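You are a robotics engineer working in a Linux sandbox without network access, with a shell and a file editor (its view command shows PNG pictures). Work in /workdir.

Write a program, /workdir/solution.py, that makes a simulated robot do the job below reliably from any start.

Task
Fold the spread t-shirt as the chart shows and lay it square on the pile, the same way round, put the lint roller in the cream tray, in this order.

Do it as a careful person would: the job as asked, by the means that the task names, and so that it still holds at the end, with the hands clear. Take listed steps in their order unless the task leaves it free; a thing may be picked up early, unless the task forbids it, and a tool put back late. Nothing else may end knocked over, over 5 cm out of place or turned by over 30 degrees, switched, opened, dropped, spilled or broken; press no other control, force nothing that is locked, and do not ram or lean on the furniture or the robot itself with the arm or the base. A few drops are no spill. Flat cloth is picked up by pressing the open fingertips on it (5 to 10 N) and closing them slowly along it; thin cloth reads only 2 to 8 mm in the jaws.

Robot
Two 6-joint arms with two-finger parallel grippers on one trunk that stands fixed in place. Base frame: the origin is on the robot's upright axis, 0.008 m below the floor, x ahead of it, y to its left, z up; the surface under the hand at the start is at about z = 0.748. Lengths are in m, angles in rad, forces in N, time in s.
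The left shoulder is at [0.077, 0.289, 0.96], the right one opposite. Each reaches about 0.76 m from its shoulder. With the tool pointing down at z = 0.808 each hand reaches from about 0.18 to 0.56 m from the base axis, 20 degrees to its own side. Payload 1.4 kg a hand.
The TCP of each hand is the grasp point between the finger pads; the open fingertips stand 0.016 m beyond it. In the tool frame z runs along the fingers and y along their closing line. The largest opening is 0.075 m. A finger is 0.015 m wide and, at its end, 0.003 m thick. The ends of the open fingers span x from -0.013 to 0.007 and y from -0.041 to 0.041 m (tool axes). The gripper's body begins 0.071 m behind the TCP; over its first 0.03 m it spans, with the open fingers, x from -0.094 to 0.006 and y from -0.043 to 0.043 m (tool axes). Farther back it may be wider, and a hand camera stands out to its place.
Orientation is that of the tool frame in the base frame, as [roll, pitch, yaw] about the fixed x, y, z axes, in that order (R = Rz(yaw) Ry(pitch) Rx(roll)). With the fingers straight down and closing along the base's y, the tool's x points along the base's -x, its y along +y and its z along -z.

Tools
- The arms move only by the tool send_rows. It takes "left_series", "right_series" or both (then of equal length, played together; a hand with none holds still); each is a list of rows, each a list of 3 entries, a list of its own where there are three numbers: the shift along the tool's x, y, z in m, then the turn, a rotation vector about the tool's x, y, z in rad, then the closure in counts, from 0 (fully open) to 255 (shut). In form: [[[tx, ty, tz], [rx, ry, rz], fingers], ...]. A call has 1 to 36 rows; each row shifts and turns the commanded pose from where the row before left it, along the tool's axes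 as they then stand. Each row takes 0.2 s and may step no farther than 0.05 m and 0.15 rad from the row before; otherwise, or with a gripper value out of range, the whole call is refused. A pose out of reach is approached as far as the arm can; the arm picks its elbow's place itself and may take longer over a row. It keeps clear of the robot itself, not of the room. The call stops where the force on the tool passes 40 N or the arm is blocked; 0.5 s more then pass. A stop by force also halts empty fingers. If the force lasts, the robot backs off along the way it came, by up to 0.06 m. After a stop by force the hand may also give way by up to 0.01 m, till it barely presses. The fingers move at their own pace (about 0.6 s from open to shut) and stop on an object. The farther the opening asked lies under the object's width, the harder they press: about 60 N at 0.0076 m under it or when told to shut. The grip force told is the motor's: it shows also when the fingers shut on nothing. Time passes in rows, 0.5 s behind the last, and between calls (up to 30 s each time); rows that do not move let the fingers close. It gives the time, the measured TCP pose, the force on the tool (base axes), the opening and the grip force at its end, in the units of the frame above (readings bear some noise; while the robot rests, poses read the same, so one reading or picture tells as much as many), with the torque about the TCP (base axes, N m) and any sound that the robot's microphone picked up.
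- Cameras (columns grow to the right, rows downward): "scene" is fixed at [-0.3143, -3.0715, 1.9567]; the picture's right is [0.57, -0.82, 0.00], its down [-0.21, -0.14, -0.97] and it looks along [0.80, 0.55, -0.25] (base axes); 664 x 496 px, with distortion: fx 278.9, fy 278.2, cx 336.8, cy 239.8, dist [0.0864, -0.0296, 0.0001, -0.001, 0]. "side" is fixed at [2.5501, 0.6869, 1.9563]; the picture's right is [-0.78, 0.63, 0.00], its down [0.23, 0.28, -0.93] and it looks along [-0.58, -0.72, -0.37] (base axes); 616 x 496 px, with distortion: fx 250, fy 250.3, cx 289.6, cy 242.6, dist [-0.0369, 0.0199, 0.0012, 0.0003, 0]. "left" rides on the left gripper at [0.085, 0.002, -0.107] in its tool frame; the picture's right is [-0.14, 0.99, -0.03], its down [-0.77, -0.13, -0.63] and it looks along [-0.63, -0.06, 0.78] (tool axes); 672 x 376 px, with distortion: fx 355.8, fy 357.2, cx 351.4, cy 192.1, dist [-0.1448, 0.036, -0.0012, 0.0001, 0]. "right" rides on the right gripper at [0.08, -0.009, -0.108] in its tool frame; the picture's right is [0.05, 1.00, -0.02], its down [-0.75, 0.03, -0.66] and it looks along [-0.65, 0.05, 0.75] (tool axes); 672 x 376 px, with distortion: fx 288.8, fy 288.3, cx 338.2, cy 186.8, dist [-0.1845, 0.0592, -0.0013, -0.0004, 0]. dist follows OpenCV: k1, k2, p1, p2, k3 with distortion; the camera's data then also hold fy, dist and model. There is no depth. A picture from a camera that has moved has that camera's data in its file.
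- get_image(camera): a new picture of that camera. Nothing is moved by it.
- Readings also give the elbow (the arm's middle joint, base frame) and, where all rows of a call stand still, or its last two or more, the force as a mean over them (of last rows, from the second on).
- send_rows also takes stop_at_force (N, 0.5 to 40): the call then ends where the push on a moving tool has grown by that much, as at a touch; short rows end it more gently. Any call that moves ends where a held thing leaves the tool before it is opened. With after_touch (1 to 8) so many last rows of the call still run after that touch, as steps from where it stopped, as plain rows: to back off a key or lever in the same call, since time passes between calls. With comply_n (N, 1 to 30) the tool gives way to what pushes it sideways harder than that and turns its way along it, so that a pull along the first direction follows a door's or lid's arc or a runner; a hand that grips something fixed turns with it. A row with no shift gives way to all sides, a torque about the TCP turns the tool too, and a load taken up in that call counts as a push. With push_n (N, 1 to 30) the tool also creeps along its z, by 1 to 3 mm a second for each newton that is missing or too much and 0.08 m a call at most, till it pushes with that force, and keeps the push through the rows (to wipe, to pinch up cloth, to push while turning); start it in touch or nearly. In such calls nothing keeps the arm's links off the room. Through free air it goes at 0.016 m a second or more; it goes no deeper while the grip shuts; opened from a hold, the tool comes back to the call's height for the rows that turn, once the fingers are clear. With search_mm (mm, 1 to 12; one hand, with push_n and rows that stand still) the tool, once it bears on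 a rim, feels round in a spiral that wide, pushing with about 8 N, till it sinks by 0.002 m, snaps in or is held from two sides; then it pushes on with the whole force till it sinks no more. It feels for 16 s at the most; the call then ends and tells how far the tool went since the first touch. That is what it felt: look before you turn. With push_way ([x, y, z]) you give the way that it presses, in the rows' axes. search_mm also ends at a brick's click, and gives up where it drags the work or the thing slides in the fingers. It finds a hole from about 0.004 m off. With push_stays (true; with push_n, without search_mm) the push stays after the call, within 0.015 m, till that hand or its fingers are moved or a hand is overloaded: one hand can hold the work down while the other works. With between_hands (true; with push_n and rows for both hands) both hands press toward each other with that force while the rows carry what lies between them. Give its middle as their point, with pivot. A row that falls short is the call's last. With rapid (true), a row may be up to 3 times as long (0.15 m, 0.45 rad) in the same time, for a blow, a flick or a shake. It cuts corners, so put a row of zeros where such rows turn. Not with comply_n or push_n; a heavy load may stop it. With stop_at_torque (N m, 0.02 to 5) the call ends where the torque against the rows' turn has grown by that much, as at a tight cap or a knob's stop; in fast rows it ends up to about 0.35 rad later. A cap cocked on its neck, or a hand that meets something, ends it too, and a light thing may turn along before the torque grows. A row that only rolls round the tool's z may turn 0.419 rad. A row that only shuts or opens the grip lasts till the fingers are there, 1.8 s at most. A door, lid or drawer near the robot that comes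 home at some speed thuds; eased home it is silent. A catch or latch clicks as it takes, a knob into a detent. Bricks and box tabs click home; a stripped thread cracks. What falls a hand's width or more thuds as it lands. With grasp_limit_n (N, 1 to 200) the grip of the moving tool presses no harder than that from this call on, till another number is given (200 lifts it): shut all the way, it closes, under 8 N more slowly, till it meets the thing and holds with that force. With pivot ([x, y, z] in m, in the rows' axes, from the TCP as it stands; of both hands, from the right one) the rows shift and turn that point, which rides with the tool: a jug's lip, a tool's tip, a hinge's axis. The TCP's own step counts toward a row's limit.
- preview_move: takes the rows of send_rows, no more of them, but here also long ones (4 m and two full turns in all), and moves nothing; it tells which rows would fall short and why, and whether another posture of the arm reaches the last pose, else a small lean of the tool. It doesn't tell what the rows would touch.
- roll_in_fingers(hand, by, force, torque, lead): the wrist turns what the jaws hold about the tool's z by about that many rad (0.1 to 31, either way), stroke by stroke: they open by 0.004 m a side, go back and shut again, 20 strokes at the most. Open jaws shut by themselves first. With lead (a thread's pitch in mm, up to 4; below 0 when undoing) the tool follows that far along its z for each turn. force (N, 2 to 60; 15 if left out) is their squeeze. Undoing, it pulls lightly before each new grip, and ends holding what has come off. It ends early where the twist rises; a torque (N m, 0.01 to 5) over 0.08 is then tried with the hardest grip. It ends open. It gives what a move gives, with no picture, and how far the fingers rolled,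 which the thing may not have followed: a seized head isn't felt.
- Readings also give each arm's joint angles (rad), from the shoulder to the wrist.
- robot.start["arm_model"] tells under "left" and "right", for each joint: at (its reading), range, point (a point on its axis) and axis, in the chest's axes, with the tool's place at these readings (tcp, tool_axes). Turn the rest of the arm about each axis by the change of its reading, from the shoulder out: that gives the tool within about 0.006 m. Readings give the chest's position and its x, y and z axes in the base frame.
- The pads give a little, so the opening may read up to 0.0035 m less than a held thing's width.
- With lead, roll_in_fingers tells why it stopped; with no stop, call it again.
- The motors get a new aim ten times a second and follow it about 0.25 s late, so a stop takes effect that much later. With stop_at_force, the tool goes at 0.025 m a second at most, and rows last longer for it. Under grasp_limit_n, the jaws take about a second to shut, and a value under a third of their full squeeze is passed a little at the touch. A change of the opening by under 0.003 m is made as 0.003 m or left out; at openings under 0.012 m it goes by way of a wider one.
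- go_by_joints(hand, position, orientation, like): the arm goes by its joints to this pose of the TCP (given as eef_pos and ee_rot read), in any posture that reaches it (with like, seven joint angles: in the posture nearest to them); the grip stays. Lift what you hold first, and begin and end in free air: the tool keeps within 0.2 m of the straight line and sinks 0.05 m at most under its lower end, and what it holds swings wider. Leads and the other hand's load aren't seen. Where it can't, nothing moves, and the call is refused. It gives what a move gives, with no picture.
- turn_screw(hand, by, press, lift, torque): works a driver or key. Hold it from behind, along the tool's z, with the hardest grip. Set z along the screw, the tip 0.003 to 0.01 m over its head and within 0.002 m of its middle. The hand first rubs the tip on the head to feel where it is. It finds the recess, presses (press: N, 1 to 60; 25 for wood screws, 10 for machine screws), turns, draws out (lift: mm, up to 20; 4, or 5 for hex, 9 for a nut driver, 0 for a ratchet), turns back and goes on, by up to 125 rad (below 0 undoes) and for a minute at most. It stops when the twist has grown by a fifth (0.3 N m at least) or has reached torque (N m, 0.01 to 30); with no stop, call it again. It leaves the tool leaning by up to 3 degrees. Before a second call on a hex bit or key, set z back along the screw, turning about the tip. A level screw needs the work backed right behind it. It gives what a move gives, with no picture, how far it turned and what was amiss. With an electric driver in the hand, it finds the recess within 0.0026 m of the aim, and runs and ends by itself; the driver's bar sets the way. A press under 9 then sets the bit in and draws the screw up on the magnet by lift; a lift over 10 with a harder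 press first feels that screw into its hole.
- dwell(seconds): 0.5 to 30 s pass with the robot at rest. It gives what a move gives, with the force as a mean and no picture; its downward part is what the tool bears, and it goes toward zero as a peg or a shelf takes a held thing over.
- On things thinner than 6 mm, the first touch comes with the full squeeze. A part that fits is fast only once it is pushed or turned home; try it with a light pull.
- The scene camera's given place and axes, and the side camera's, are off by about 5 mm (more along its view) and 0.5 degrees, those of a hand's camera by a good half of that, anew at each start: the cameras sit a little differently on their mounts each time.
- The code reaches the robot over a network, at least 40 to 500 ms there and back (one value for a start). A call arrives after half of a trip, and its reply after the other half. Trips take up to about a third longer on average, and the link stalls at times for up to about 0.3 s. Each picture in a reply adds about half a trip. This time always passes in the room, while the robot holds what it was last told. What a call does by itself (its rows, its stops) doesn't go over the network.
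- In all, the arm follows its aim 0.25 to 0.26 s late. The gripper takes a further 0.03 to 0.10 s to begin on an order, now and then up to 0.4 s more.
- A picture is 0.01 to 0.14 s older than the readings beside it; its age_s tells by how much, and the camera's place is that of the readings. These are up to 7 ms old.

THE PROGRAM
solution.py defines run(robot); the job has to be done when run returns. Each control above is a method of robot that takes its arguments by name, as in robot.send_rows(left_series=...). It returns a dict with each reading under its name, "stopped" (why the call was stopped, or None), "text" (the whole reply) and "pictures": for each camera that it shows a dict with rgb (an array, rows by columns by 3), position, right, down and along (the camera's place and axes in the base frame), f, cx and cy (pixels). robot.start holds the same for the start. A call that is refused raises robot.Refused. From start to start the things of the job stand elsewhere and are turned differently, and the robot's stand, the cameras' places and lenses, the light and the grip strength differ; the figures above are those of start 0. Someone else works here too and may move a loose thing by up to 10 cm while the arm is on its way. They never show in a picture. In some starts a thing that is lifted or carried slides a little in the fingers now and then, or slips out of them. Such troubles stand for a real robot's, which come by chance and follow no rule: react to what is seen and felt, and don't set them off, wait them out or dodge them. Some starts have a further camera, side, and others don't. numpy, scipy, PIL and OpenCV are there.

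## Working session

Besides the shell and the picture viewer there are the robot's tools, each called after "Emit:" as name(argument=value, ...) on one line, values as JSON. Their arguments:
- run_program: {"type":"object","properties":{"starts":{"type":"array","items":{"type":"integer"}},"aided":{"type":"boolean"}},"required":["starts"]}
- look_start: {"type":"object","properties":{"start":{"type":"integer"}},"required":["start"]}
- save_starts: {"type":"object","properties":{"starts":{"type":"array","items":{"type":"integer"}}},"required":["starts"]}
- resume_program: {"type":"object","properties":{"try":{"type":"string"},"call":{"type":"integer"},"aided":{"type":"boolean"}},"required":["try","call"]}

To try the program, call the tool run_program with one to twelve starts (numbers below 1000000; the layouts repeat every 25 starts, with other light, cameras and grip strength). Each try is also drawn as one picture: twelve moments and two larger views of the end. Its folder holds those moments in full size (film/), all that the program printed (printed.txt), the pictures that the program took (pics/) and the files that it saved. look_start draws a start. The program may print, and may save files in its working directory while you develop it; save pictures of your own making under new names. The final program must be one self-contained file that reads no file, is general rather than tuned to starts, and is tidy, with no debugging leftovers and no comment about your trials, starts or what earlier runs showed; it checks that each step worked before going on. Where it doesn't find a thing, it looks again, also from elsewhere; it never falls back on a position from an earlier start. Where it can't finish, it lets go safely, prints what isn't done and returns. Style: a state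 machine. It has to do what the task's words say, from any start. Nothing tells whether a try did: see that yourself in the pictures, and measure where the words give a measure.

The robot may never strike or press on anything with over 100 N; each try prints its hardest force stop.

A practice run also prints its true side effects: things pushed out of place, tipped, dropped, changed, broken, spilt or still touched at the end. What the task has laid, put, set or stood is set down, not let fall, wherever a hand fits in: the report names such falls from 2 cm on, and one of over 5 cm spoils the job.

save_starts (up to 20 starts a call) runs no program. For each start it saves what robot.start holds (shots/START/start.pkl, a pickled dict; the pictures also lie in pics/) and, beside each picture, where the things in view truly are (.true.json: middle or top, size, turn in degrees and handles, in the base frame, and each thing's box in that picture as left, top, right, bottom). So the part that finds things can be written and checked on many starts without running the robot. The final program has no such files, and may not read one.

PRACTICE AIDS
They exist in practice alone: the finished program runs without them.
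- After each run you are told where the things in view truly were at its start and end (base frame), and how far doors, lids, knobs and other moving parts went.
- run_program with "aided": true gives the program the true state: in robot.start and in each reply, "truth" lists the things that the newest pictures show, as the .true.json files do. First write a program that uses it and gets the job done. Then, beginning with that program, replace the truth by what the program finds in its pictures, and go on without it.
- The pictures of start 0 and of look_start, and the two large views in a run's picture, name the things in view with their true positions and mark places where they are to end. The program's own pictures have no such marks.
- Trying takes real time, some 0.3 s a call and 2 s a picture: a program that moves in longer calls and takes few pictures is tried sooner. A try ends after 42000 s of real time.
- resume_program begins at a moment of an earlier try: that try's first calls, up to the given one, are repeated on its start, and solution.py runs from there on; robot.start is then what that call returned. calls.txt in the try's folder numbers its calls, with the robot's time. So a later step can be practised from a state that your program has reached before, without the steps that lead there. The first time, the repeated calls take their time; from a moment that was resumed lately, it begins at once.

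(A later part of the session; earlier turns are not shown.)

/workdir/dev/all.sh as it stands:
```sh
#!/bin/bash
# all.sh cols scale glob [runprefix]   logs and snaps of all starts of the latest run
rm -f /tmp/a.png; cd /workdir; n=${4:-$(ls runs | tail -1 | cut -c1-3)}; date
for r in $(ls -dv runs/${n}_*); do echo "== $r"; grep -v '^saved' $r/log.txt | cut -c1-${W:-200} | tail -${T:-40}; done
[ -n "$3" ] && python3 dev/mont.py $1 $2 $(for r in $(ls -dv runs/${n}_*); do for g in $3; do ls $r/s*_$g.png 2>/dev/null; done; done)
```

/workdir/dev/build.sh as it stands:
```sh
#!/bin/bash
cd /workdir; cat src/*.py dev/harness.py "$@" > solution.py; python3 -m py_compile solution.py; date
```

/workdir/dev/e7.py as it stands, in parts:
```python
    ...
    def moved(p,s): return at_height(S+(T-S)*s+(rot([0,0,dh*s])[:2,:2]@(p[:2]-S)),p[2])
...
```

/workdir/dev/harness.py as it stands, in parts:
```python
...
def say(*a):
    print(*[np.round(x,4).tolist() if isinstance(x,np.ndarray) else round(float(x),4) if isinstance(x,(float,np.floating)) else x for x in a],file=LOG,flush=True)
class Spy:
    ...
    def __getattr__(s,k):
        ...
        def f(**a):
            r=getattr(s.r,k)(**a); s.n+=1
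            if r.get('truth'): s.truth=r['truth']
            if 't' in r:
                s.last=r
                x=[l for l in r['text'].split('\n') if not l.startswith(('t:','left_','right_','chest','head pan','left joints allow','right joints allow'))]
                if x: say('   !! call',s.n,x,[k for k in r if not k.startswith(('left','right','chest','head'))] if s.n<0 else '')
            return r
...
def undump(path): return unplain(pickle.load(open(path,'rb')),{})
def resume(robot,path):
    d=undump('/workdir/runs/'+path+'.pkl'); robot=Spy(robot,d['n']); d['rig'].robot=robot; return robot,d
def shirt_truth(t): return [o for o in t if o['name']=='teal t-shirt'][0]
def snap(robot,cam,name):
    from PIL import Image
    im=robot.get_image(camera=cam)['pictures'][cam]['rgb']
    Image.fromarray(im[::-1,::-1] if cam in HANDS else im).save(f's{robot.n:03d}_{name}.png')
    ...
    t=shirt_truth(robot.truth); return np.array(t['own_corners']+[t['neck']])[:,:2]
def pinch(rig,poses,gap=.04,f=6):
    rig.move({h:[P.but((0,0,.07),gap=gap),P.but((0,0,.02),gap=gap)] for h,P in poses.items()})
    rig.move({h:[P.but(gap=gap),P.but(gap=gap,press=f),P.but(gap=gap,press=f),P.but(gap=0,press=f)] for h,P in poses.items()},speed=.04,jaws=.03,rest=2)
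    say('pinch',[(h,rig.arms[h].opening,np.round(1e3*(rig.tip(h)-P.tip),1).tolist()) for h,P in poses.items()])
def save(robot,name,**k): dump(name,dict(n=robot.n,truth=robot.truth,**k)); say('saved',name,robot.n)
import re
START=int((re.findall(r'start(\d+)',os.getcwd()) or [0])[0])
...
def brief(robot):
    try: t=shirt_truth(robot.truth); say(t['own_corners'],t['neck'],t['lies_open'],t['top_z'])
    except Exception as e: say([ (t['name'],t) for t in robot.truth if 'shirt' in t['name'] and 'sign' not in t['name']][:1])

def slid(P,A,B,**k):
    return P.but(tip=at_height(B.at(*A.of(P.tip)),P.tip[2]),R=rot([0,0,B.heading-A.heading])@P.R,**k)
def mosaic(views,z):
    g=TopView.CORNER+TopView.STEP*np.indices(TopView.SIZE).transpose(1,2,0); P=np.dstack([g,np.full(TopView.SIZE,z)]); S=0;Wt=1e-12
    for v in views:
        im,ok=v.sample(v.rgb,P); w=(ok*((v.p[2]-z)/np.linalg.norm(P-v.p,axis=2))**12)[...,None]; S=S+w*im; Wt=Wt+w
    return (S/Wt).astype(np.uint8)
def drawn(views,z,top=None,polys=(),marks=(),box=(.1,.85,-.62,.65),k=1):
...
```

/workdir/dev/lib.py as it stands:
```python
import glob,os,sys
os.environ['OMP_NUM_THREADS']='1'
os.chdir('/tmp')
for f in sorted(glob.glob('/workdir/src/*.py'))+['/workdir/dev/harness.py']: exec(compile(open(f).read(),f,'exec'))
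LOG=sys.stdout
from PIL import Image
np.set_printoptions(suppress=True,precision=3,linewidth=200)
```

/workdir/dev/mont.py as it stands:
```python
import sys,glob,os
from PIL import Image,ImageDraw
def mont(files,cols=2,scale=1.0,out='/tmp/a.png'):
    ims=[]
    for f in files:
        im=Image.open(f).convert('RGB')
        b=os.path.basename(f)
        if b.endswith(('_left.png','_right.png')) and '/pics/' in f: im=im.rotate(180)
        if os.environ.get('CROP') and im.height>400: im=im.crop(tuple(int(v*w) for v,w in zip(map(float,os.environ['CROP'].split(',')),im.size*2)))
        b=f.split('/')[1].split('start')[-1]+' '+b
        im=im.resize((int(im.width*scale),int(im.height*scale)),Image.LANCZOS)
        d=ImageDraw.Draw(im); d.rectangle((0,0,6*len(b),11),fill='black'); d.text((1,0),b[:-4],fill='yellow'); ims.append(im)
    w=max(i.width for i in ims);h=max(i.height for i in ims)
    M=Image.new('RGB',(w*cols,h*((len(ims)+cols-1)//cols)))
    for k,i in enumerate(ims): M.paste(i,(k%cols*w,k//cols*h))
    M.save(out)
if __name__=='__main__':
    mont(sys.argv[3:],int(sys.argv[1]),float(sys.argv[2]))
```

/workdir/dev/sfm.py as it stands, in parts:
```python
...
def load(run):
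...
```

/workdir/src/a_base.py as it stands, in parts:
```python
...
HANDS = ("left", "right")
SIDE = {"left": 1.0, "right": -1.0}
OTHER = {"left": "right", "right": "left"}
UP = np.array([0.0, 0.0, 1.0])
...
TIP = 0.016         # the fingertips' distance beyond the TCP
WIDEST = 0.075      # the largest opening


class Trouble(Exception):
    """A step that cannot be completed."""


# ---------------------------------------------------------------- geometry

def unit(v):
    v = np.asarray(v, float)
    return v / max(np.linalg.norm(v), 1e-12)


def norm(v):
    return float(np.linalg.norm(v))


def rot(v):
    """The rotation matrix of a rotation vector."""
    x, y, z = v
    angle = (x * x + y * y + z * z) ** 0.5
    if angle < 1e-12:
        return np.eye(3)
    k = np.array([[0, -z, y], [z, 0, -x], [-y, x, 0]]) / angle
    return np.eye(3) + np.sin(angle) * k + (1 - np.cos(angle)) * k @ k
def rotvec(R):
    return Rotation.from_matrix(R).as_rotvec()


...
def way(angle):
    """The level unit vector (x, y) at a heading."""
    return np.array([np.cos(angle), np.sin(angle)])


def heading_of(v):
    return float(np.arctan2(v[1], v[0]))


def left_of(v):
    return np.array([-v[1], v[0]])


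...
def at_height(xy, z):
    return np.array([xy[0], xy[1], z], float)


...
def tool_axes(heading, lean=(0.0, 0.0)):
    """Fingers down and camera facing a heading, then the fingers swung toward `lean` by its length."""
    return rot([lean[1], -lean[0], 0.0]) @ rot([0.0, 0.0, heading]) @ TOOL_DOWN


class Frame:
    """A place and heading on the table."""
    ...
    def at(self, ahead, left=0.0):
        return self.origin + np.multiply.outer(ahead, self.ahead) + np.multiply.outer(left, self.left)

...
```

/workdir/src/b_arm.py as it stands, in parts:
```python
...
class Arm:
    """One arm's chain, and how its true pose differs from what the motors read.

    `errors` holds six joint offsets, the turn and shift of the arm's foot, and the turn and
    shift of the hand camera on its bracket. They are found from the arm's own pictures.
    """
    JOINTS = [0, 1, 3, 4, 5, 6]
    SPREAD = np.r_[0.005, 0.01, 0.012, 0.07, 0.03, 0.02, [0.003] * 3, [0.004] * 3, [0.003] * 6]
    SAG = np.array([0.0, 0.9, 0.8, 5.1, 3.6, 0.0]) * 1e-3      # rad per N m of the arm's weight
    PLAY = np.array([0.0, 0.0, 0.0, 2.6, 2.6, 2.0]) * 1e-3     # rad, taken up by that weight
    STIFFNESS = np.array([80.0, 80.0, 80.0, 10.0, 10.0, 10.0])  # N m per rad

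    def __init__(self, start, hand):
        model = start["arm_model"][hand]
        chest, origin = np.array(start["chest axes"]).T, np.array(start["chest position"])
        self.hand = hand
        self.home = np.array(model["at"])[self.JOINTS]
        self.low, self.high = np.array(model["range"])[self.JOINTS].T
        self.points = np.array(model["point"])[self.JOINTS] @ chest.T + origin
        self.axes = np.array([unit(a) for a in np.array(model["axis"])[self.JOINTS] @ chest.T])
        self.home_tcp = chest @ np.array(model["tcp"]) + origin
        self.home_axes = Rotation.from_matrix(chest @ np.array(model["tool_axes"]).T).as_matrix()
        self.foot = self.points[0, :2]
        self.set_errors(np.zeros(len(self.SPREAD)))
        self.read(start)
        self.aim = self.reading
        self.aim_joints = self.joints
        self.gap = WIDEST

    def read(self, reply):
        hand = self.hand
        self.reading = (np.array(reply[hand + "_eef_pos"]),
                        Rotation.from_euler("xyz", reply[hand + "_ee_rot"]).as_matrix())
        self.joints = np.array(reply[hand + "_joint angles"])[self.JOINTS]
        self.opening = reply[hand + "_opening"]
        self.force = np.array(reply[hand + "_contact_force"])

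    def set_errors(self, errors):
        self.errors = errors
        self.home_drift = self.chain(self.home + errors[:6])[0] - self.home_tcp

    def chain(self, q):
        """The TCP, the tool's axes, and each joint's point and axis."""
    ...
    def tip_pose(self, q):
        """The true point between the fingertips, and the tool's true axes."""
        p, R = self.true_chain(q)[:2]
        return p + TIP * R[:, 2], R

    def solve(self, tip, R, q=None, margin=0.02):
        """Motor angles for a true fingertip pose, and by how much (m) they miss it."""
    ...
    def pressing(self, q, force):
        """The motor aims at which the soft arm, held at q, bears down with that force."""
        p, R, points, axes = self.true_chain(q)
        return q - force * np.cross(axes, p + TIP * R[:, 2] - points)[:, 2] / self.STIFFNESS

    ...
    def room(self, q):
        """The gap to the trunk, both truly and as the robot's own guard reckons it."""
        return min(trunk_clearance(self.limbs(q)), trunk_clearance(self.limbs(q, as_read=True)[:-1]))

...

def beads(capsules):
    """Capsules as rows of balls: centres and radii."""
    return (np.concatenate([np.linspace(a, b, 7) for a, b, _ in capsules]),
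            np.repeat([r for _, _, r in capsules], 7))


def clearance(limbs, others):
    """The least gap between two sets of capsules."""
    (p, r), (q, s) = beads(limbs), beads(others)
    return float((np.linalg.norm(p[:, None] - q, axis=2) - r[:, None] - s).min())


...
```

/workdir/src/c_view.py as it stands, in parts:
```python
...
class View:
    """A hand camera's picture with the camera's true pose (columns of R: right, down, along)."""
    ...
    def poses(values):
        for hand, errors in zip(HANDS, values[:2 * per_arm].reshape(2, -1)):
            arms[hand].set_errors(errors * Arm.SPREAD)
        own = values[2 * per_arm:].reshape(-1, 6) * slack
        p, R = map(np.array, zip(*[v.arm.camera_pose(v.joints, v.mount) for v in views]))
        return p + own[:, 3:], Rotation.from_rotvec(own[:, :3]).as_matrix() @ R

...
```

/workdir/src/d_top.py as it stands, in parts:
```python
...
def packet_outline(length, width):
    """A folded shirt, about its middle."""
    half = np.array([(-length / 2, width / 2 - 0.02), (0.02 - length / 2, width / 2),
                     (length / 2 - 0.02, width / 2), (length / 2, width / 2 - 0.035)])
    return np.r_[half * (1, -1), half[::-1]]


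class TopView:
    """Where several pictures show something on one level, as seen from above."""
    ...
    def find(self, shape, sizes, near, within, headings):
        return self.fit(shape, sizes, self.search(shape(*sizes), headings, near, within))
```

```bash
cd /workdir && python3 - <<'E'
import pickle,numpy as np
s=pickle.load(open('shots/0/start.pkl','rb')); print(s['arm_model']['left']['range']); print([k for k in s])
E
cat > src/e_rig.py <<'E'

# ---------------------------------------------------------------- moving

class Pose:
    """The fingertips' place, the hand's heading and lean, the opening, and the force to bear down with."""

    def __init__(self, tip, heading, lean=(0.0, 0.0), gap=0.0, press=0.0):
        self.tip, self.heading, self.lean = np.array(tip, float), heading, np.array(lean, float)
        self.gap, self.press = gap, press

    @classmethod
    def of(cls, tip, R, gap):
        lean = np.arccos(np.clip(-R[2, 2], -1, 1)) * unit(R[:2, 2])
        roll = tool_axes(0.0, lean).T @ R
        return cls(tip, np.arctan2(roll[0, 1], roll[0, 0]), lean, gap)

    @property
    def R(self):
        return tool_axes(self.heading, self.lean)

    def but(self, shift=(0.0, 0.0, 0.0), **changes):
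        return Pose(**{**vars(self), "tip": self.tip + shift, **changes})

    def above(self, z):
        return self.but(max(z - self.tip[2], 0.0) * UP, press=0.0)

    def toward(self, goal, share):
        return Pose(**{name: value + share * (getattr(goal, name) - value) for name, value in vars(self).items()})

    def riding(self, frame, moved):
        """This pose carried along as a frame moves."""
        turn = Frame((0, 0), moved.heading - frame.heading)
        return self.but(tip=at_height(moved.at(*frame.of(self.tip)), self.tip[2]),
                        heading=self.heading + turn.heading, lean=turn.at(*self.lean))


def viewpoint(tip, heading, lean=(0, 0), side=1.0):
    """An open hand's pose from degrees; side -1 mirrors it."""
    return Pose(np.multiply(tip, (1, side, 1)), side * np.radians(heading), np.radians(lean) * (1, side), WIDEST)


READY = {hand: viewpoint((0.3, 0.32, 0.98), 0, side=side) for hand, side in SIDE.items()}


class Rig:
    """Both arms, driven by true fingertip poses."""

    def __init__(self, robot):
        self.robot = robot
        self.arms = {hand: Arm(robot.start, hand) for hand in HANDS}
        self.free_air = 0.88
        self.take_goals()

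    def take_goals(self):
        """Take the present aims as the poses from which the next move starts."""
        self.goal = {hand: Pose.of(*arm.tip_pose(arm.aim_joints), arm.gap) for hand, arm in self.arms.items()}

    def tip(self, hand):
        arm = self.arms[hand]
        return arm.tip_pose(arm.joints)[0]

    def look(self, poses):
        """A picture from each of these hands' poses."""
        self.travel(poses, rest=2)
        return [View(self.robot.get_image(camera=hand)["pictures"][hand], self.arms[hand], self.arms[OTHER[hand]])
                for hand in poses]

    def move(self, routes, **pace):
        self.send(self.plan(routes, **pace))

    def travel(self, poses, speed=0.25, rest=0):
        """Go through free air, by the first way on which the arms keep clear."""
        rise = {hand: self.goal[hand].above(self.free_air) for hand in poses}
        over = {hand: pose.above(self.free_air) for hand, pose in poses.items()}
        aside = {hand: READY[hand].but(gap=pose.gap) for hand, pose in poses.items()}
        detours = [[]] + [[{**rise, hand: over[hand]}] for hand in poses] + [[aside]]
        detours += [[aside, {**aside, hand: over[hand]}] for hand in poses]
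        self.send(first_that_works(
            lambda detour: self.plan({hand: [stage[hand] for stage in [rise, *detour, over, poses]] for hand in poses},
                                     speed=speed, spin=1.2, rest=rest, tolerance=0.03), detours))

    def plan(self, routes, speed=0.15, spin=0.6, jaws=0.12, rest=0, tolerance=0.005):
        """Poses and motor angles, row by row, through each hand's list of poses with the hands in step."""
        routes = {hand: [route] if isinstance(route, Pose) else route for hand, route in routes.items()}
        steps = [{hand: self.goal[hand] for hand in routes}]
        for k in range(max(map(len, routes.values()))):
            legs = {hand: (steps[-1][hand], route[min(k, len(route) - 1)]) for hand, route in routes.items()}
            seconds = max(max(norm(b.tip - a.tip) / speed, abs(b.gap - a.gap) / jaws, abs(b.press - a.press) / 15,
                              norm([b.heading - a.heading, *(b.lean - a.lean)]) / spin) for a, b in legs.values())
            count = int(np.ceil(seconds / ROW_TIME - 1e-3))
            steps += [{hand: a.toward(b, (i + 1) / count) for hand, (a, b) in legs.items()} for i in range(count)]
        joints = {hand: arm.aim_joints for hand, arm in self.arms.items()}
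        least, plan = min(self.spare(joints) - 0.003, 0.0), []
        for step in steps[1:]:
            for hand, pose in step.items():
                joints[hand], miss = self.arms[hand].solve(pose.tip, pose.R, joints[hand])
                if miss > tolerance:
                    raise Unreachable(f"the {hand} hand can't reach {np.round(pose.tip, 2).tolist()}")
            if self.spare(joints) < least:
                raise Unreachable("the arms would come too near to each other or to the trunk")
            plan.append({hand: (pose, joints[hand]) for hand, pose in step.items()})
        return plan + plan[-1:] * rest

    def spare(self, joints):
        """How much more room than they need the arms have from each other and from the trunk."""
        limbs = [arm.limbs(joints[hand]) for hand, arm in self.arms.items()]
        return min(clearance(*limbs) - 0.02, *(arm.room(joints[hand]) for hand, arm in self.arms.items()))

    def send(self, plan):
        """Play a plan; a step that is too long for one row is split."""
        rows = []
        for step in plan:
            legs = {}
            for hand, (pose, joints) in step.items():
                arm = self.arms[hand]
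                (p0, R0), arm.aim = arm.aim, arm.chain(arm.pressing(joints, pose.press))[:2]
                arm.aim_joints, arm.gap, self.goal[hand] = joints, pose.gap, pose
                closure = int(round(255 * np.clip(1 - pose.gap / WIDEST, 0, 1)))
                legs[hand] = (R0, arm.aim[0] - p0, rotvec(R0.T @ arm.aim[1]), closure)
            parts = 1 + int(max(max(norm(shift) / 0.049, norm(turn) / 0.148) for _, shift, turn, _ in legs.values()))
            rows += [{hand: [((R0 @ rot(turn * i / parts)).T @ shift / parts).tolist(), (turn / parts).tolist(), closure]
                      for hand, (R0, shift, turn, closure) in legs.items()} for i in range(parts)]
        for k in range(0, len(rows), 36):
            reply = self.robot.send_rows(**{hand + "_series": [row[hand] for row in rows[k:k + 36]] for hand in rows[k]})
            for arm in self.arms.values():
                arm.read(reply)
            why = reply["stopped"] or next((line for line in reply["text"].splitlines() if "out of reach" in line), None)
            if why:
                for hand in rows[k]:
                    self.arms[hand].halt()
                self.take_goals()
                raise (Slip if "left the tool" in why else Trouble)(why)

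E
python3 - <<'E'
import re
p='/workdir/src/a_base.py'; s=open(p).read()
s=s.replace('''WIDEST = 0.075      # the largest opening
''','''WIDEST = 0.075      # the largest opening
ROW_TIME = 0.2
QUARTER = np.pi / 2
''').replace('''    """A step that cannot be completed."""
''','''    """A step that cannot be completed."""


class Unreachable(Trouble):
    """A move that the arms can't make; nothing has moved."""


class Slip(Trouble):
    """What a hand held has left its fingers."""


def first_that_works(attempt, options):
    """The result of the first option that is within the arms' reach."""
    problem = Unreachable("there is no way to get there")
    for option in options:
        try:
            return attempt(option)
        except Unreachable as error:
            problem = error
    raise problem
''')
open(p,'w').write(s)
p='/workdir/src/b_arm.py'; s=open(p).read()
s=s.replace('''        self.aim = self.reading
        self.aim_joints = self.joints
        self.gap = WIDEST
''','''        self.halt()
        self.gap = WIDEST
''').replace('''    def set_errors(self''','''    def halt(self):
        """After a stop, the aim is where the arm has got to."""
        self.aim, self.aim_joints = self.reading, self.joints

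    def set_errors(self''').replace('''        self.points = np.array(model["point"])''','''        self.low[2] = max(self.low[2], self.LEAST_BEND)
        self.points = np.array(model["point"])''').replace('''    SPREAD = np.r_''','''    LEAST_BEND = 0.5    # of the elbow
    SPREAD = np.r_''').replace("\n\n\n\ndef beads","\n\n\ndef beads")
open(p,'w').write(s)
E
grep -h "left the tool" runs/*/log.txt | head -3; cat runs/016_start5/log.txt; cat dev/e10.py | head -30
```

```text
[[-2.58309, 3.01942], [-1.53589, 2.05949], [0.0, 0.0], [0.03491, 3.05433], [-1.53589, 1.53589], [0.03491, 3.10669], [-2.05949, 2.05949]]
['stopped', 'text', 't', 'left_eef_pos', 'left_ee_rot', 'left_contact_force', 'left_torque', 'left_opening', 'left_finger_force', 'left_joint angles', 'left_elbow', 'right_eef_pos', 'right_ee_rot', 'right_contact_force', 'right_torque', 'right_opening', 'right_finger_force', 'right_joint angles', 'right_elbow', 'chest position', 'chest axes', 'pictures', 'arm_model']
   !! call 47 ['stopped in row 13 (right hand): the held thing left the tool; the commanded pose is now the measured one'] 
<run_path>.Trouble: stopped in row 13 (right hand): the held thing left the tool; the commanded pose is now the measured one
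   !! call 47 ['stopped in row 13 (right hand): the held thing left the tool; the commanded pose is now the measured one'] 
right hand would fall short: row 20, 21, 22, 23, 24, 25 (row 20: the arm would meet the robot's body; short by 0.012 m and 0.0 rad; no clear posture reaches the last pose from here) ['stopped', 'text', 'right hand would fall short', 'truth', 'pictures']
right 0.1 0 [(0.745, 0.16, "t's body"), (0.78, 0.16, "t's body"), (0.82, 0.16, "t's body"), (0.86, 0.34, 'houlder)'), (0.92, 0.34, 'houlder)'), (1.0, 0.34, 'houlder)')]
right -0.05 90 [(0.745, 0.22, "t's body"), (0.78, 0.22, "t's body"), (0.82, 0.21, "t's body"), (0.86, None), (0.92, None), (1.0, 0.34, 'houlder)')]
right -0.3 0 [(0.745, 0.2, "t's body"), (0.78, 0.21, "t's body"), (0.82, 0.22, "t's body"), (0.86, 0.21, "t's body"), (0.92, 0.17, "t's body"), (1.0, 0.18, 'houlder)')]
right -0.3 90 [(0.745, 0.22, "t's body"), (0.78, 0.22, "t's body"), (0.82, 0.21, "t's body"), (0.86, 0.18, "t's body"), (0.92, 0.17, "t's body"), (1.0, 0.21, 'houlder)')]
right -0.39 90 [(0.745, 0.22, "t's body"), (0.78, 0.22, "t's body"), (0.82, 0.21, "t's body"), (0.86, 0.18, "t's body"), (0.92, 0.17, "t's body"), (1.0, 0.21, 'houlder)')]
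left -0.2 -90 [(0.745, 0.22, "t's body"), (0.78, 0.22, "t's body"), (0.82, 0.21, "t's body"), (0.86, 0.2, "t's body"), (0.92, None), (1.0, 0.34, ' posture')]
left 0.42 90 [(0.745, 0.22, "t's body"), (0.78, 0.22, "t's body"), (0.82, 0.21, "t's body"), (0.86, 0.17, "t's body"), (0.92, None), (1.0, None)]
def main(robot):
    rig=Rig(robot)
    def rows(hand,poses):
        p0,R0=rig.arms[hand].aim; out=[]
        for tip,R in poses:
            p=np.array(tip)-TIP*R[:,2]; out.append([(R0.T@(p-p0)).tolist(),rotvec(R0.T@R).tolist(),200]); p0,R0=p,R
        return out
    first=[1]
    for hand,y,h,lean in (('right',.1,0,(0,0)),('right',-.05,90,(0,0)),('right',-.3,0,(0,0)),('right',-.3,90,(0,0)),('right',-.39,90,(0,0)),('left',-.2,-90,(0,-.6)),('left',.42,90,(0,0))):
        res=[]
        for z in (.745,.78,.82,.86,.92,1.0):
            R=tool_axes(np.radians(h),lean); xs=np.arange(.34,.10,-.01)
            r=robot.preview_move(**{hand+'_series':rows(hand,[((.34,SIDE[hand]*.2,.95),R)]+[((x,y,z),R) for x in xs]),OTHER[hand]+'_series':rows(OTHER[hand],[((.3,-SIDE[hand]*.55,.95),tool_axes(0))]*(len(xs)+1))})
            if first: say(r['text'][:500],list(r)); first.clear()
            m=re.search(r'row (\d+): ([^;]*)',r['text'])
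            res.append((z,round(float(xs[int(m[1])-2]),2),m[2][-8:]) if m else (z,None))
        say(hand,y,h,res)
```

```bash
cd /workdir && cat > src/f_grip.py <<'E'

# ---------------------------------------------------------------- handling cloth

def outward(arm, point):
    return unit(np.asarray(point)[:2] - arm.foot)


def within_reach(arm, pose):
    """The pose, if the arm gets there with some room left in its joints."""
    seed = np.array([heading_of(outward(arm, pose.tip)) * np.sign(arm.axes[0, 2]), 0.7, 1.5, 0.6, QUARTER, 0.0])
    q, miss = arm.solve(pose.tip, pose.R, seed, margin=0.09)
    if miss > 5e-4 or arm.room(q) < 0.003:
        raise Unreachable(f"the {arm.hand} hand can't reach {np.round(pose.tip, 2).tolist()}")
    return pose


def stretched(arm, pose):
    """The pose with the fingers swung outward or inward no farther than the arm needs."""
    leans = sorted(np.arange(-0.6, 1.7, 0.05), key=abs)
    return first_that_works(lambda lean: within_reach(arm, pose.but(lean=pose.lean + lean * outward(arm, pose.tip))), leans)


def level_tips(arm, tip, heading, gap):
    """The reachable pose with both fingertips level that is nearest to upright at that heading."""
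    def attempt(option):
        pose = Pose(tip, heading + option[0], option[1] * way(heading + option[0]), gap)
        within_reach(arm, pose.but(0.03 * UP))
        return within_reach(arm, pose)

    options = [(turn, lean) for turn in np.radians(np.arange(-80, 81, 5)) for lean in np.radians(np.arange(0, 36, 5))]
    return first_that_works(attempt, sorted(options, key=norm))


def press_on(rig, poses, force, others=None):
    """Set open fingertips down, making up for where the soft arms come to rest."""
    rig.travel({**(others or {}), **{hand: pose.but(0.045 * UP) for hand, pose in poses.items()}})
    rig.move({hand: pose.but(0.025 * UP) for hand, pose in poses.items()}, speed=0.05, rest=1)
    poses = {hand: pose.but(at_height(np.clip(pose.tip - rig.tip(hand), -0.01, 0.01), 0)) for hand, pose in poses.items()}
    rig.move({hand: [pose, pose.but(press=force)] for hand, pose in poses.items()}, speed=0.045, tolerance=0.01)


def set_jaws(rig, hands, gap, jaws=0.12):
    rig.move({hand: rig.goal[hand].but(gap=gap) for hand in hands}, jaws=jaws, rest=1, tolerance=0.05)


def pinch(rig, poses, force=9.0):
    """Gather the cloth under the open fingertips."""
    press_on(rig, poses, force)
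    set_jaws(rig, poses, 0.0, jaws=0.035)

E
python3 - <<'E'
p='/workdir/dev/harness.py'; s=open(p).read()
a=s.index('def pinch('); b=s.index('def save(')
s=s[:a]+s[b:]
s=s.replace("d['rig'].robot=robot; return robot,d","d['rig'].robot=robot; d['rig'].free_air=.88; d['rig'].take_goals() if not hasattr(d['rig'].goal['left'],'lean') else 0; [a.low.__setitem__(2,.5) for a in d['rig'].arms.values()]; return robot,d")
a=s.index('def slid('); b=s.index('def mosaic(')
s=s[:a]+s[b:]
s+='''
def keep(robot,name,im):
    from PIL import Image
    Image.fromarray(np.ascontiguousarray(im)).save(f's{robot.n:03d}_{name}.png')
def grips(rig,name,poses=None): say(name,[(h,rig.arms[h].opening,np.round(1e3*(rig.tip(h)-P.tip),1).tolist()) for h,P in (poses or rig.goal).items()])
'''
open(p,'w').write(s)
E
cat > dev/fake.py <<'E'
from lib import *
def dry(rig):
    def send(plan):
        worst=9
        for step in plan:
            for hand,(pose,q) in step.items():
                a=rig.arms[hand]; a.aim_joints=a.joints=q; a.gap=pose.gap; a.opening=max(pose.gap,.004); rig.goal[hand]=pose
            worst=min(worst,clearance(*[rig.arms[h].limbs(rig.arms[h].aim_joints) for h in HANDS]))
        say('rows',len(plan),'clear',worst,*[f"{h[0]} {G.tip.round(3)} h{np.degrees(G.heading):.0f} {np.degrees(G.lean).round()}" for h,G in rig.goal.items() if plan and h in plan[0]])
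    rig.send=send
def go(exp):
    import lib
    g=vars(lib); real=g['resume']
    class R: n=0; truth=None; start={}; Refused=None
    def resume(robot,path):
        _,d=real(robot,path); dry(d['rig']); robot.truth=d['truth']; return robot,d
    g.update(resume=resume,brief=lambda r:None,snap=lambda *a:None,save=lambda *a,**k:None)
    exec(compile(open('/workdir/dev/'+exp).read(),exp,'exec'),g)
    return g,R()
if __name__=='__main__':
    g,R=go(sys.argv[1]); g['main'](R)
E
cat > dev/e12.py <<'E'
def main(robot):
    robot,d=resume(robot,'015_start10/turned'); rig=d['rig']; T=d['table']; pile=d['pile']; A=rig.arms
    F,s=Frame((.38,.11),np.radians(160)),(.225,.185)
    if START:
        V=rig.look({'left':viewpoint((.37,.3,.92),-75),'right':viewpoint((.36,-.1,.92),80)}); top=TopView(V,T+.01)
        F,s,q=top.find(packet_outline,s,F.origin,.06,np.radians(np.arange(140,181,4))); say(F.origin,np.degrees(F.heading),s,q)
        keep(robot,'top',drawn(V,T+.01,top,[F.at(*packet_outline(*s).T)],box=(.15,.62,-.35,.3),k=2))
    h=F.heading-np.pi; w=s[1]/2-.018
    P={k:level_tips(A[k],at_height(F.at(-s[0]/2+.016,-sd*w),T+.002),h,.05) for k,sd in SIDE.items()}
    pinch(rig,P,10); grips(rig,'pinch',P); snap(robot,'scene','pinch')
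    B=Frame(F.at(-s[0]/2+.016),h); G=Frame(pile['centre'],np.radians(-4)); zp=pile['top_z']-.004
    def both(Fr,z): return {k:stretched(A[k],Pose(at_height(Fr.at(0,sd*w),z),Fr.heading)) for k,sd in SIDE.items()}
    def go(keys,**k):
        L=[both(*a) for a in keys]; rig.move({h:[l[h] for l in L] for h in HANDS},**k)
    f=lambda Fr,a:Frame(Fr.at(a),Fr.heading)
    go([(B,T+.02),(f(B,-.02),T+.1),(f(B,-.07),T+.19),(f(B,-.1),T+.3)],speed=.1); snap(robot,'scene','up'); grips(rig,'up'); brief(robot)
    go([(f(B,-.1).toward(f(G,.1),.5),zp+.25),(f(G,.11),zp+.25)]); snap(robot,'scene','over'); snap(robot,'left','overl'); brief(robot)
    go([(f(G,a),zp+z) for a,z in ((.11,.21),(.06,.15),(-.02,.08),(-.07,.04),(-.095,.02))],speed=.1); snap(robot,'scene','down'); brief(robot)
    set_jaws(rig,HANDS,.04); rig.move({k:g.but(.07*UP) for k,g in rig.goal.items()},speed=.08,tolerance=.03)
    rig.travel({'left':READY['left'],'right':viewpoint((.3,-.45,.97),50)}); snap(robot,'scene','end'); snap(robot,'right','end2'); brief(robot)
E
cd dev; python3 fake.py e12.py
```

```text
Traceback (most recent call last):
  File "/workdir/dev/fake.py", line 21, in <module>
    g,R=go(sys.argv[1]); g['main'](R)
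                         ~~~~~~~~~^^^
  File "e12.py", line 10, in main
  File "/workdir/src/f_grip.py", line 48, in pinch
    press_on(rig, poses, force)
    ~~~~~~~~^^^^^^^^^^^^^^^^^^^
  File "/workdir/src/f_grip.py", line 36, in press_on
    rig.travel({**(others or {}), **{hand: pose.but(0.045 * UP) for hand, pose in poses.items()}})
    ~~~~~~~~~~^^^^^^^^^^^^^^^^^^^^^^^^^^^^^^^^^^^^^^^^^^^^^^^^^^^^^^^^^^^^^^^^^^^^^^^^^^^^^^^^^^^^
  File "/workdir/src/e_rig.py", line 78, in travel
    self.send(first_that_works(
              ~~~~~~~~~~~~~~~~^
  File "/workdir/src/a_base.py", line 40, in first_that_works
    raise problem
  File "/workdir/src/a_base.py", line 37, in first_that_works
    return attempt(option)
  File "/workdir/src/e_rig.py", line 79, in <lambda>
    lambda detour: self.plan({hand: [stage[hand] for stage in [rise, *detour, over, poses]] for hand in poses},
                   ~~~~~~~~~^^^^^^^^^^^^^^^^^^^^^^^^^^^^^^^^^^^^^^^^^^^^^^^^^^^^^^^^^^^^^^^^^^^^^^^^^^^^^^^^^^^
  File "/workdir/src/e_rig.py", line 100, in plan
    raise Unreachable("the arms would come too near to each other or to the trunk")
lib.Unreachable: the arms would come too near to each other or to the trunk
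```

```bash
cd /workdir/dev && cat > t9.py <<'E'
from lib import *
d=undump('/workdir/runs/015_start10/turned.pkl'); rig=d['rig']; L,R=rig.arms['left'],rig.arms['right']; T=.745; L.low[2]=R.low[2]=.5
def sol(a,P):
    seed = np.array([0.0, 0.7, 1.5, 0.6, 1.57, 0.0]); seed[0] = heading_of(outward(a, P.tip)) * np.sign(a.axes[0, 2])
    return a.solve(P.tip,P.R,seed,.07)
def ck(name,PL,PR):
    (ql,ml),(qr,mr)=sol(L,PL),sol(R,PR); a,b=L.limbs(ql),R.limbs(qr); M=np.array([[clearance([x],[y]) for y in b] for x in a])
    print(name,*[f"h{np.degrees(G.heading):.0f} {np.degrees(G.lean).round()}" for G in (PL,PR)],'miss %.3f %.3f elbow %.2f %.2f clear %.3f trunk %.3f %.3f'%(ml,mr,ql[2],qr[2],M.min(),L.room(ql),R.room(qr)),[int(v) for v in np.unravel_index(M.argmin(),M.shape)])
if __name__=='__main__':
  for c in ((.38,.11),(.36,.0),(.36,.2)):
   for h in (-20,0,20,40):
    F=Frame(c,np.radians(h))
    for name,rel in (('b',0),('c',45),('a',90)):
      try: ck(f'{c} {h} {name}',*[level_tips(rig.arms[k],at_height(F.at(.095,sd*.075),T),F.heading-sd*np.radians(rel),.05) for k,sd in SIDE.items()])
      except Trouble as e: print(e)
E
python3 t9.py
```

```text
(0.38, 0.11) -20 b h-20 [ 0. -0.] h-25 [ 0. -0.] miss 0.000 0.000 elbow 1.01 0.65 clear 0.018 trunk 0.173 0.121 [4, 4]
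(0.38, 0.11) -20 c h-65 [ 0. -0.] h25 [5. 2.] miss 0.000 0.000 elbow 1.12 0.65 clear -0.031 trunk 0.176 0.115 [2, 2]
(0.38, 0.11) -20 a h-110 [-0. -0.] h70 [2. 5.] miss 0.000 0.000 elbow 1.37 0.69 clear -0.056 trunk 0.175 0.114 [2, 2]
(0.38, 0.11) 0 b h0 [0. 0.] h10 [15.  3.] miss 0.000 0.000 elbow 1.28 0.64 clear 0.016 trunk 0.176 0.112 [4, 4]
(0.38, 0.11) 0 c h-45 [ 0. -0.] h45 [11. 11.] miss 0.000 0.000 elbow 1.31 0.70 clear -0.014 trunk 0.175 0.117 [4, 4]
(0.38, 0.11) 0 a h-90 [ 0. -0.] h90 [ 0. 20.] miss 0.000 0.000 elbow 1.49 0.78 clear -0.009 trunk 0.174 0.126 [2, 2]
(0.38, 0.11) 20 b h20 [0. 0.] h20 [23.  9.] miss 0.000 0.000 elbow 1.56 0.73 clear 0.024 trunk 0.166 0.112 [4, 4]
(0.38, 0.11) 20 c h-25 [ 0. -0.] h65 [11. 23.] miss 0.000 0.000 elbow 1.53 0.70 clear 0.003 trunk 0.170 0.115 [4, 4]
(0.38, 0.11) 20 a h-70 [ 0. -0.] h95 [-3. 35.] miss 0.000 0.000 elbow 1.64 0.69 clear 0.026 trunk 0.173 0.119 [4, 4]
(0.38, 0.11) 40 b h40 [0. 0.] h40 [23. 19.] miss 0.000 0.000 elbow 1.85 0.62 clear 0.028 trunk 0.144 0.097 [4, 4]
(0.38, 0.11) 40 c h-5 [ 0. -0.] h75 [ 9. 34.] miss 0.000 0.000 elbow 1.77 0.70 clear 0.015 trunk 0.122 0.110 [4, 4]
(0.38, 0.11) 40 a h-50 [ 0. -0.] h75 [ 9. 34.] miss 0.000 0.000 elbow 1.82 0.70 clear 0.007 trunk 0.155 0.110 [4, 4]
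(0.36, 0.0) -20 b h-20 [ 5. -2.] h-20 [ 0. -0.] miss 0.000 0.000 elbow 0.94 1.36 clear 0.014 trunk 0.155 0.146 [4, 4]
(0.36, 0.0) -20 c h-65 [ 0. -0.] h25 [0. 0.] miss 0.000 0.000 elbow 0.73 1.26 clear -0.050 trunk 0.135 0.150 [2, 2]
(0.36, 0.0) -20 a h-110 [-0. -0.] h70 [0. 0.] miss 0.000 0.000 elbow 1.05 1.33 clear -0.076 trunk 0.155 0.165 [2, 2]
(0.36, 0.0) 0 b h0 [0. 0.] h0 [0. 0.] miss 0.000 0.000 elbow 1.12 0.92 clear 0.014 trunk 0.172 0.150 [4, 4]
(0.36, 0.0) 0 c h-45 [ 0. -0.] h45 [0. 0.] miss 0.000 0.000 elbow 1.09 0.88 clear -0.053 trunk 0.166 0.142 [2, 2]
(0.36, 0.0) 0 a h-90 [ 0. -0.] h90 [0. 0.] miss 0.000 0.000 elbow 1.25 1.08 clear -0.082 trunk 0.174 0.153 [2, 2]
(0.36, 0.0) 20 b h20 [0. 0.] h20 [5. 2.] miss 0.000 0.000 elbow 1.49 0.66 clear 0.014 trunk 0.146 0.126 [4, 4]
(0.36, 0.0) 20 c h-25 [ 0. -0.] h65 [2. 5.] miss 0.000 0.000 elbow 1.40 0.71 clear -0.039 trunk 0.150 0.126 [2, 2]
(0.36, 0.0) 20 a h-70 [ 0. -0.] h110 [-0.  0.] miss 0.000 0.000 elbow 1.47 0.81 clear -0.077 trunk 0.174 0.128 [2, 2]
(0.36, 0.0) 40 b h40 [0. 0.] h40 [11. 10.] miss 0.000 0.000 elbow 1.81 0.89 clear 0.018 trunk 0.124 0.138 [4, 4]
(0.36, 0.0) 40 c h-5 [ 0. -0.] h85 [ 1. 15.] miss 0.000 0.000 elbow 1.69 0.79 clear -0.014 trunk 0.102 0.131 [4, 4]
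(0.36, 0.0) 40 a h-50 [ 0. -0.] h140 [-0.  0.] miss 0.000 0.000 elbow 1.68 0.69 clear -0.069 trunk 0.135 0.113 [2, 2]
(0.36, 0.2) -20 b h-20 [ 0. -0.] h-5 [20. -2.] miss 0.000 0.000 elbow 1.35 0.68 clear 0.021 trunk 0.175 0.098 [4, 4]
(0.36, 0.2) -20 c h-65 [ 0. -0.] h25 [18.  8.] miss 0.000 0.000 elbow 1.47 0.89 clear -0.006 trunk 0.174 0.115 [4, 4]
(0.36, 0.2) -20 a h-110 [-0. -0.] h70 [ 7. 19.] miss 0.000 0.000 elbow 1.68 0.89 clear -0.003 trunk 0.173 0.122 [2, 2]
(0.36, 0.2) 0 b h0 [0. 0.] h5 [30.  3.] miss 0.000 0.000 elbow 1.50 0.63 clear 0.030 trunk 0.172 0.086 [4, 4]
(0.36, 0.2) 0 c h-45 [ 0. -0.] h45 [18. 18.] miss 0.000 0.000 elbow 1.57 0.67 clear 0.003 trunk 0.174 0.097 [4, 4]
(0.36, 0.2) 0 a h-90 [ 0. -0.] h85 [ 3. 30.] miss 0.000 0.000 elbow 1.74 0.71 clear 0.021 trunk 0.173 0.106 [4, 4]
(0.36, 0.2) 20 b h20 [0. 0.] h30 [30. 17.] miss 0.000 0.000 elbow 1.71 0.62 clear 0.038 trunk 0.146 0.081 [4, 4]
(0.36, 0.2) 20 c h-25 [ 0. -0.] h65 [15. 32.] miss 0.000 0.000 elbow 1.72 0.63 clear 0.020 trunk 0.150 0.090 [4, 4]
(0.36, 0.2) 20 a h-70 [ 0. -0.] h65 [15. 32.] miss 0.000 0.000 elbow 1.85 0.63 clear 0.012 trunk 0.172 0.090 [4, 4]
the right hand can't reach [0.48, 0.2, 0.78]
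the right hand can't reach [0.48, 0.2, 0.78]
the right hand can't reach [0.48, 0.2, 0.78]
```

```bash
cd /workdir/dev && python3 - <<'E'
s=open('e12.py').read()
s=s.replace("    pinch(rig,P,10)","    P={k:p.but(lean=p.lean-SIDE[k]*.12*left_of(way(h))) for k,p in P.items()}\n    pinch(rig,P,10)")
s=s.replace("z),Fr.heading))","z),Fr.heading,-sd*.12*Fr.left))")
open('e12.py','w').write(s)
E
python3 fake.py e12.py && ./build.sh dev/e12.py
```

```text
rows 9 clear 0.038 l [0.496 0.147 0.79 ] h-20 [-2. -6.] r [0.445 0.007 0.79 ] h-20 [7. 5.]
rows 3 clear 0.038 l [0.496 0.147 0.77 ] h-20 [-2. -6.] r [0.445 0.007 0.77 ] h-20 [7. 5.]
rows 7 clear 0.0381 l [0.496 0.147 0.745] h-20 [-2. -6.] r [0.445 0.007 0.745] h-20 [7. 5.]
rows 9 clear 0.0381 l [0.496 0.147 0.745] h-20 [-2. -6.] r [0.445 0.007 0.745] h-20 [7. 5.]
pinch [('left', 0.004, [-0.1, 0.0, 0.0]), ('right', 0.004, [-0.1, -0.0, 0.0])]
rows 21 clear 0.0375 l [0.402 0.181 1.043] h-20 [ 11. -11.] r [0.351 0.041 1.043] h-20 [12. 17.]
up [('left', 0.004, [-0.0, 0.0, -0.0]), ('right', 0.004, [-0.0, -0.0, -0.0])]
rows 12 clear 0.0652 l [ 0.509 -0.103  1.049] h-4 [ 31. -36.] r [ 0.499 -0.252  1.049] h-4 [23.  9.]
rows 18 clear 0.0375 l [ 0.304 -0.089  0.819] h-4 [-0. -7.] r [ 0.294 -0.238  0.819] h-4 [0. 7.]
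rows 3 clear 0.0375 l [ 0.304 -0.089  0.819] h-4 [-0. -7.] r [ 0.294 -0.238  0.819] h-4 [0. 7.]
rows 5 clear 0.0375 l [ 0.304 -0.089  0.889] h-4 [-0. -7.] r [ 0.294 -0.238  0.889] h-4 [0. 7.]
rows 9 clear 0.0995 l [0.3  0.32 0.98] h0 [0. 0.] r [ 0.3  -0.45  0.97] h50 [0. 0.]
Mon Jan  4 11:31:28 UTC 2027
```

Emit:
resume_program(try="015_start10", call=56, aided=true)

```text
start 10: the program ran to its end; ended at 156 s after 7 calls; force stops 0; side effects: shop tee is still touched; picture: runs/018_start10/film.png
truly, at the start (base frame, m): teal t-shirt middle [0.538, 0.272, 0.745], its own corners (two of the hem, then the upper outer ends) [[0.287, 0.409, 0.744], [0.328, 0.079, 0.745], [0.682, 0.036, 0.745], [0.62, 0.537, 0.745]], the middle of its top edge [0.739, 0.297, 0.744], 100% lying open; lint roller middle [0.358, -0.396, 0.761], turned -115.0 degrees; tee tray top [0.603, -0.259, 0.746], turned -71.0 degrees; folded teal t-shirt middle [0.394, -0.17, 0.792]; folded teal t-shirt middle [0.388, -0.169, 0.772]; folded teal t-shirt middle [0.394, -0.175, 0.752]; cream tray middle [0.603, -0.259, 0.757], turned -71.0 degrees
truly, at the end (base frame, m): teal t-shirt middle [0.375, 0.119, 0.754], its own corners (two of the hem, then the upper outer ends) [[0.246, 0.181, 0.747], [0.27, 0.129, 0.745], [0.372, 0.181, 0.748], [0.369, 0.039, 0.765]], the middle of its top edge [0.285, 0.155, 0.744], 26% lying open; lint roller middle [0.358, -0.396, 0.761], turned -115.0 degrees; tee tray top [0.603, -0.259, 0.746], turned -71.0 degrees; folded teal t-shirt middle [0.388, -0.169, 0.772]; folded teal t-shirt middle [0.394, -0.17, 0.792]; folded teal t-shirt middle [0.394, -0.175, 0.752]; cream tray middle [0.603, -0.259, 0.757], turned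 -71.0 degrees; t-shirt price sign middle [0.841, 0.26, 0.786], turned -68.0 degrees; folding chart middle [0.816, -0.192, 0.875], turned -83.0 degrees
```

```bash
cd /workdir && dev/all.sh 3 1 "top pinch up over down end"; cat runs/018_start10/calls.txt | tail -8
```

```text
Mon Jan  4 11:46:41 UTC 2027
== runs/018_start10
[0.3503, 0.1154] 168.3499 [0.2322, 0.1778] 0.9118
   !! call 63 ['stopped in row 5 (right hand): the held thing left the tool; the commanded pose is now the measured one'] 
EXC [('main', 879), ('pinch', 786), ('set_jaws', 780), ('move', 673), ('send', 736)] Slip('stopped in row 5 (right hand): the held thing left the tool; the commanded pose is now the measured one')
56 144.2 s get_image
57 146.4 s send_rows
58 146.5 s get_image
59 146.6 s get_image
60 150.7 s send_rows
61 151.9 s send_rows
62 153.9 s send_rows
63 156.3 s send_rows
```

View /tmp/a.png

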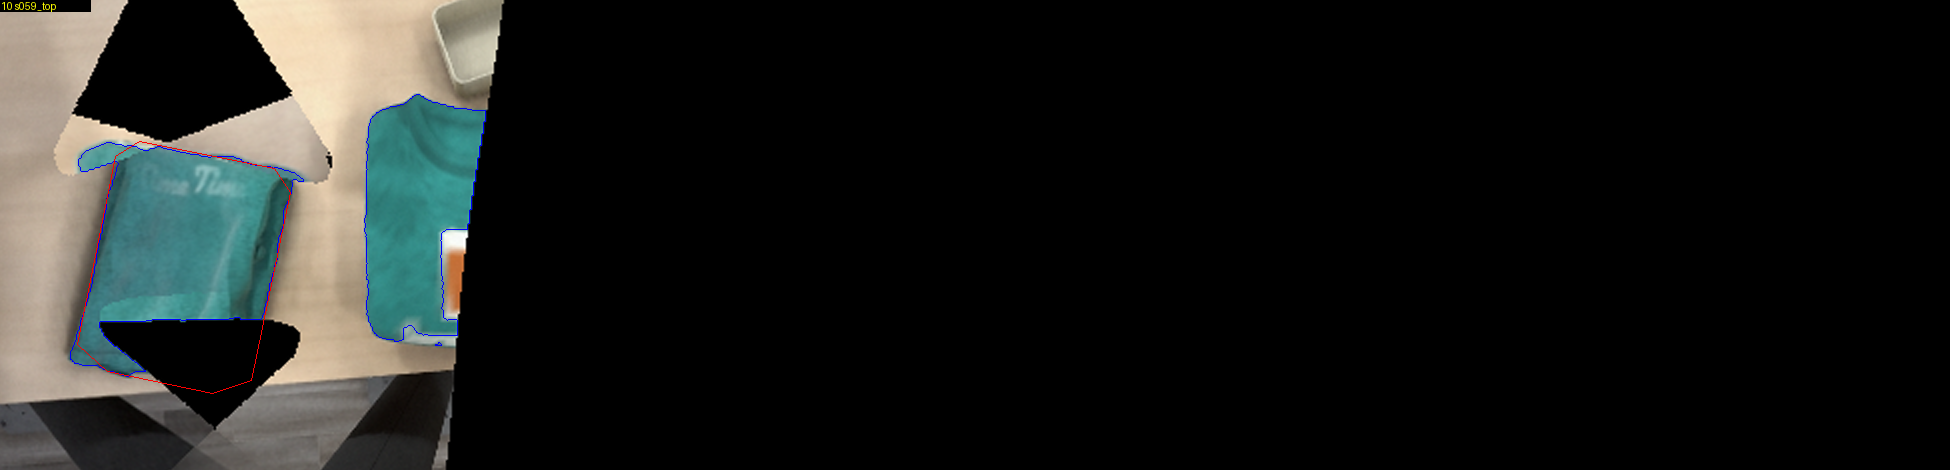

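```bash
cd /workdir && python3 - <<'E'
p='src/e_rig.py'; s=open(p).read()
s=s.replace('''            rows += [{hand: [((R0 @ rot(turn * i / parts)).T @ shift / parts).tolist(), (turn / parts).tolist(), closure]
''','''            rows += [{hand: [np.round((R0 @ rot(turn * i / parts)).T @ shift / parts, 7).tolist(),
                             np.round(turn / parts, 7).tolist(), closure]
''')
open(p,'w').write(s)
p='dev/harness.py'; s=open(p).read()
s=s.replace("if x: say('   !! call',s.n,x,[k for k in r if not k.startswith(('left','right','chest','head'))] if s.n<0 else '')","if x: say('   !! call',s.n,x,{k:float(np.abs([w[:2] for w in v]).max()) for k,v in a.items() if k.endswith('series')})")
open(p,'w').write(s)
E
dev/build.sh dev/e12.py
```

```text
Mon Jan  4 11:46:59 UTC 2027
```

Emit:
resume_program(try="015_start10", call=56, aided=true)

```text
start 10: the program ran to its end; ended at 156 s after 7 calls; force stops 0; side effects: shop tee is still touched; picture: runs/019_start10/film.png
truly, at the start (base frame, m): teal t-shirt middle [0.538, 0.272, 0.745], its own corners (two of the hem, then the upper outer ends) [[0.287, 0.409, 0.744], [0.328, 0.079, 0.745], [0.682, 0.036, 0.745], [0.62, 0.537, 0.745]], the middle of its top edge [0.739, 0.297, 0.744], 100% lying open; lint roller middle [0.358, -0.396, 0.761], turned -115.0 degrees; tee tray top [0.603, -0.259, 0.746], turned -71.0 degrees; folded teal t-shirt middle [0.394, -0.17, 0.792]; folded teal t-shirt middle [0.388, -0.169, 0.772]; folded teal t-shirt middle [0.394, -0.175, 0.752]; cream tray middle [0.603, -0.259, 0.757], turned -71.0 degrees
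truly, at the end (base frame, m): teal t-shirt middle [0.375, 0.118, 0.754], its own corners (two of the hem, then the upper outer ends) [[0.247, 0.18, 0.747], [0.271, 0.128, 0.745], [0.372, 0.18, 0.748], [0.371, 0.039, 0.766]], the middle of its top edge [0.286, 0.154, 0.744], 25% lying open; lint roller middle [0.358, -0.396, 0.761], turned -115.0 degrees; tee tray top [0.603, -0.259, 0.746], turned -71.0 degrees; folded teal t-shirt middle [0.388, -0.169, 0.772]; folded teal t-shirt middle [0.394, -0.17, 0.792]; folded teal t-shirt middle [0.394, -0.175, 0.752]; cream tray middle [0.603, -0.259, 0.757], turned -71.0 degrees; t-shirt price sign middle [0.841, 0.26, 0.786], turned -68.0 degrees; folding chart middle [0.816, -0.192, 0.875], turned -83.0 degrees
```

```bash
cd /workdir && CROP=.2,.05,.85,.7 dev/all.sh 3 1.2 "pinch up over down end"
```

```text
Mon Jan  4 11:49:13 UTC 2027
== runs/019_start10
[0.3503, 0.1154] 168.4107 [0.2322, 0.1778] 0.9118
   !! call 63 ['stopped in row 6 (left hand): the held thing left the tool; the commanded pose is now the measured one'] {'left_series': 0.0, 'right_series': 0.0}
EXC [('main', 880), ('pinch', 787), ('set_jaws', 781), ('move', 673), ('send', 737)] Slip('stopped in row 6 (left hand): the held thing left the tool; the commanded pose is now the measured one')Traceback (most recent call last):
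  File "/workdir/dev/mont.py", line 18, in <module>
    mont(sys.argv[3:],int(sys.argv[1]),float(sys.argv[2]))
    ~~~~^^^^^^^^^^^^^^^^^^^^^^^^^^^^^^^^^^^^^^^^^^^^^^^^^^
  File "/workdir/dev/mont.py", line 13, in mont
    w=max(i.width for i in ims);h=max(i.height for i in ims)
ValueError: max() iterable argument is empty
```

```bash
cd /workdir && python3 - <<'E'
p='src/e_rig.py'; s=open(p).read()
s=s.replace('''        for k in range(0, len(rows), 36):
            reply = self.robot.send_rows(**{hand + "_series": [row[hand] for row in rows[k:k + 36]] for hand in rows[k]})
            for arm in self.arms.values():
                arm.read(reply)
            why = reply["stopped"] or next((line for line in reply["text"].splitlines() if "out of reach" in line), None)
            if why:
                for hand in rows[k]:
                    self.arms[hand].halt()
                self.take_goals()
                raise (Slip if "left the tool" in why else Trouble)(why)
''','''        for k in range(0, len(rows), 36):
            self.call(rows[k:k + 36])

    def shut(self, hands, force):
        """Close the jaws slowly till they hold with that force."""
        for hand in hands:
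            self.arms[hand].gap, self.goal[hand] = 0.0, self.goal[hand].but(gap=0.0)
        self.call([{hand: [[0, 0, 0], [0, 0, 0], 255] for hand in hands}], grasp_limit_n=force)

    def call(self, rows, **options):
        reply = self.robot.send_rows(**{hand + "_series": [row[hand] for row in rows] for hand in rows[0]}, **options)
        for arm in self.arms.values():
            arm.read(reply)
        why = reply["stopped"] or next((line for line in reply["text"].splitlines() if "out of reach" in line), None)
        if why:
            for hand in rows[0]:
                self.arms[hand].halt()
            self.take_goals()
            raise (Slip if "left the tool" in why else Trouble)(why)
''')
open(p,'w').write(s)
p='src/f_grip.py'; s=open(p).read()
s=s.replace("    set_jaws(rig, poses, 0.0, jaws=0.035)","    rig.shut(poses, 80)")
open(p,'w').write(s)
E
dev/build.sh dev/e12.py
```

```text
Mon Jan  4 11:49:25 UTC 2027
```

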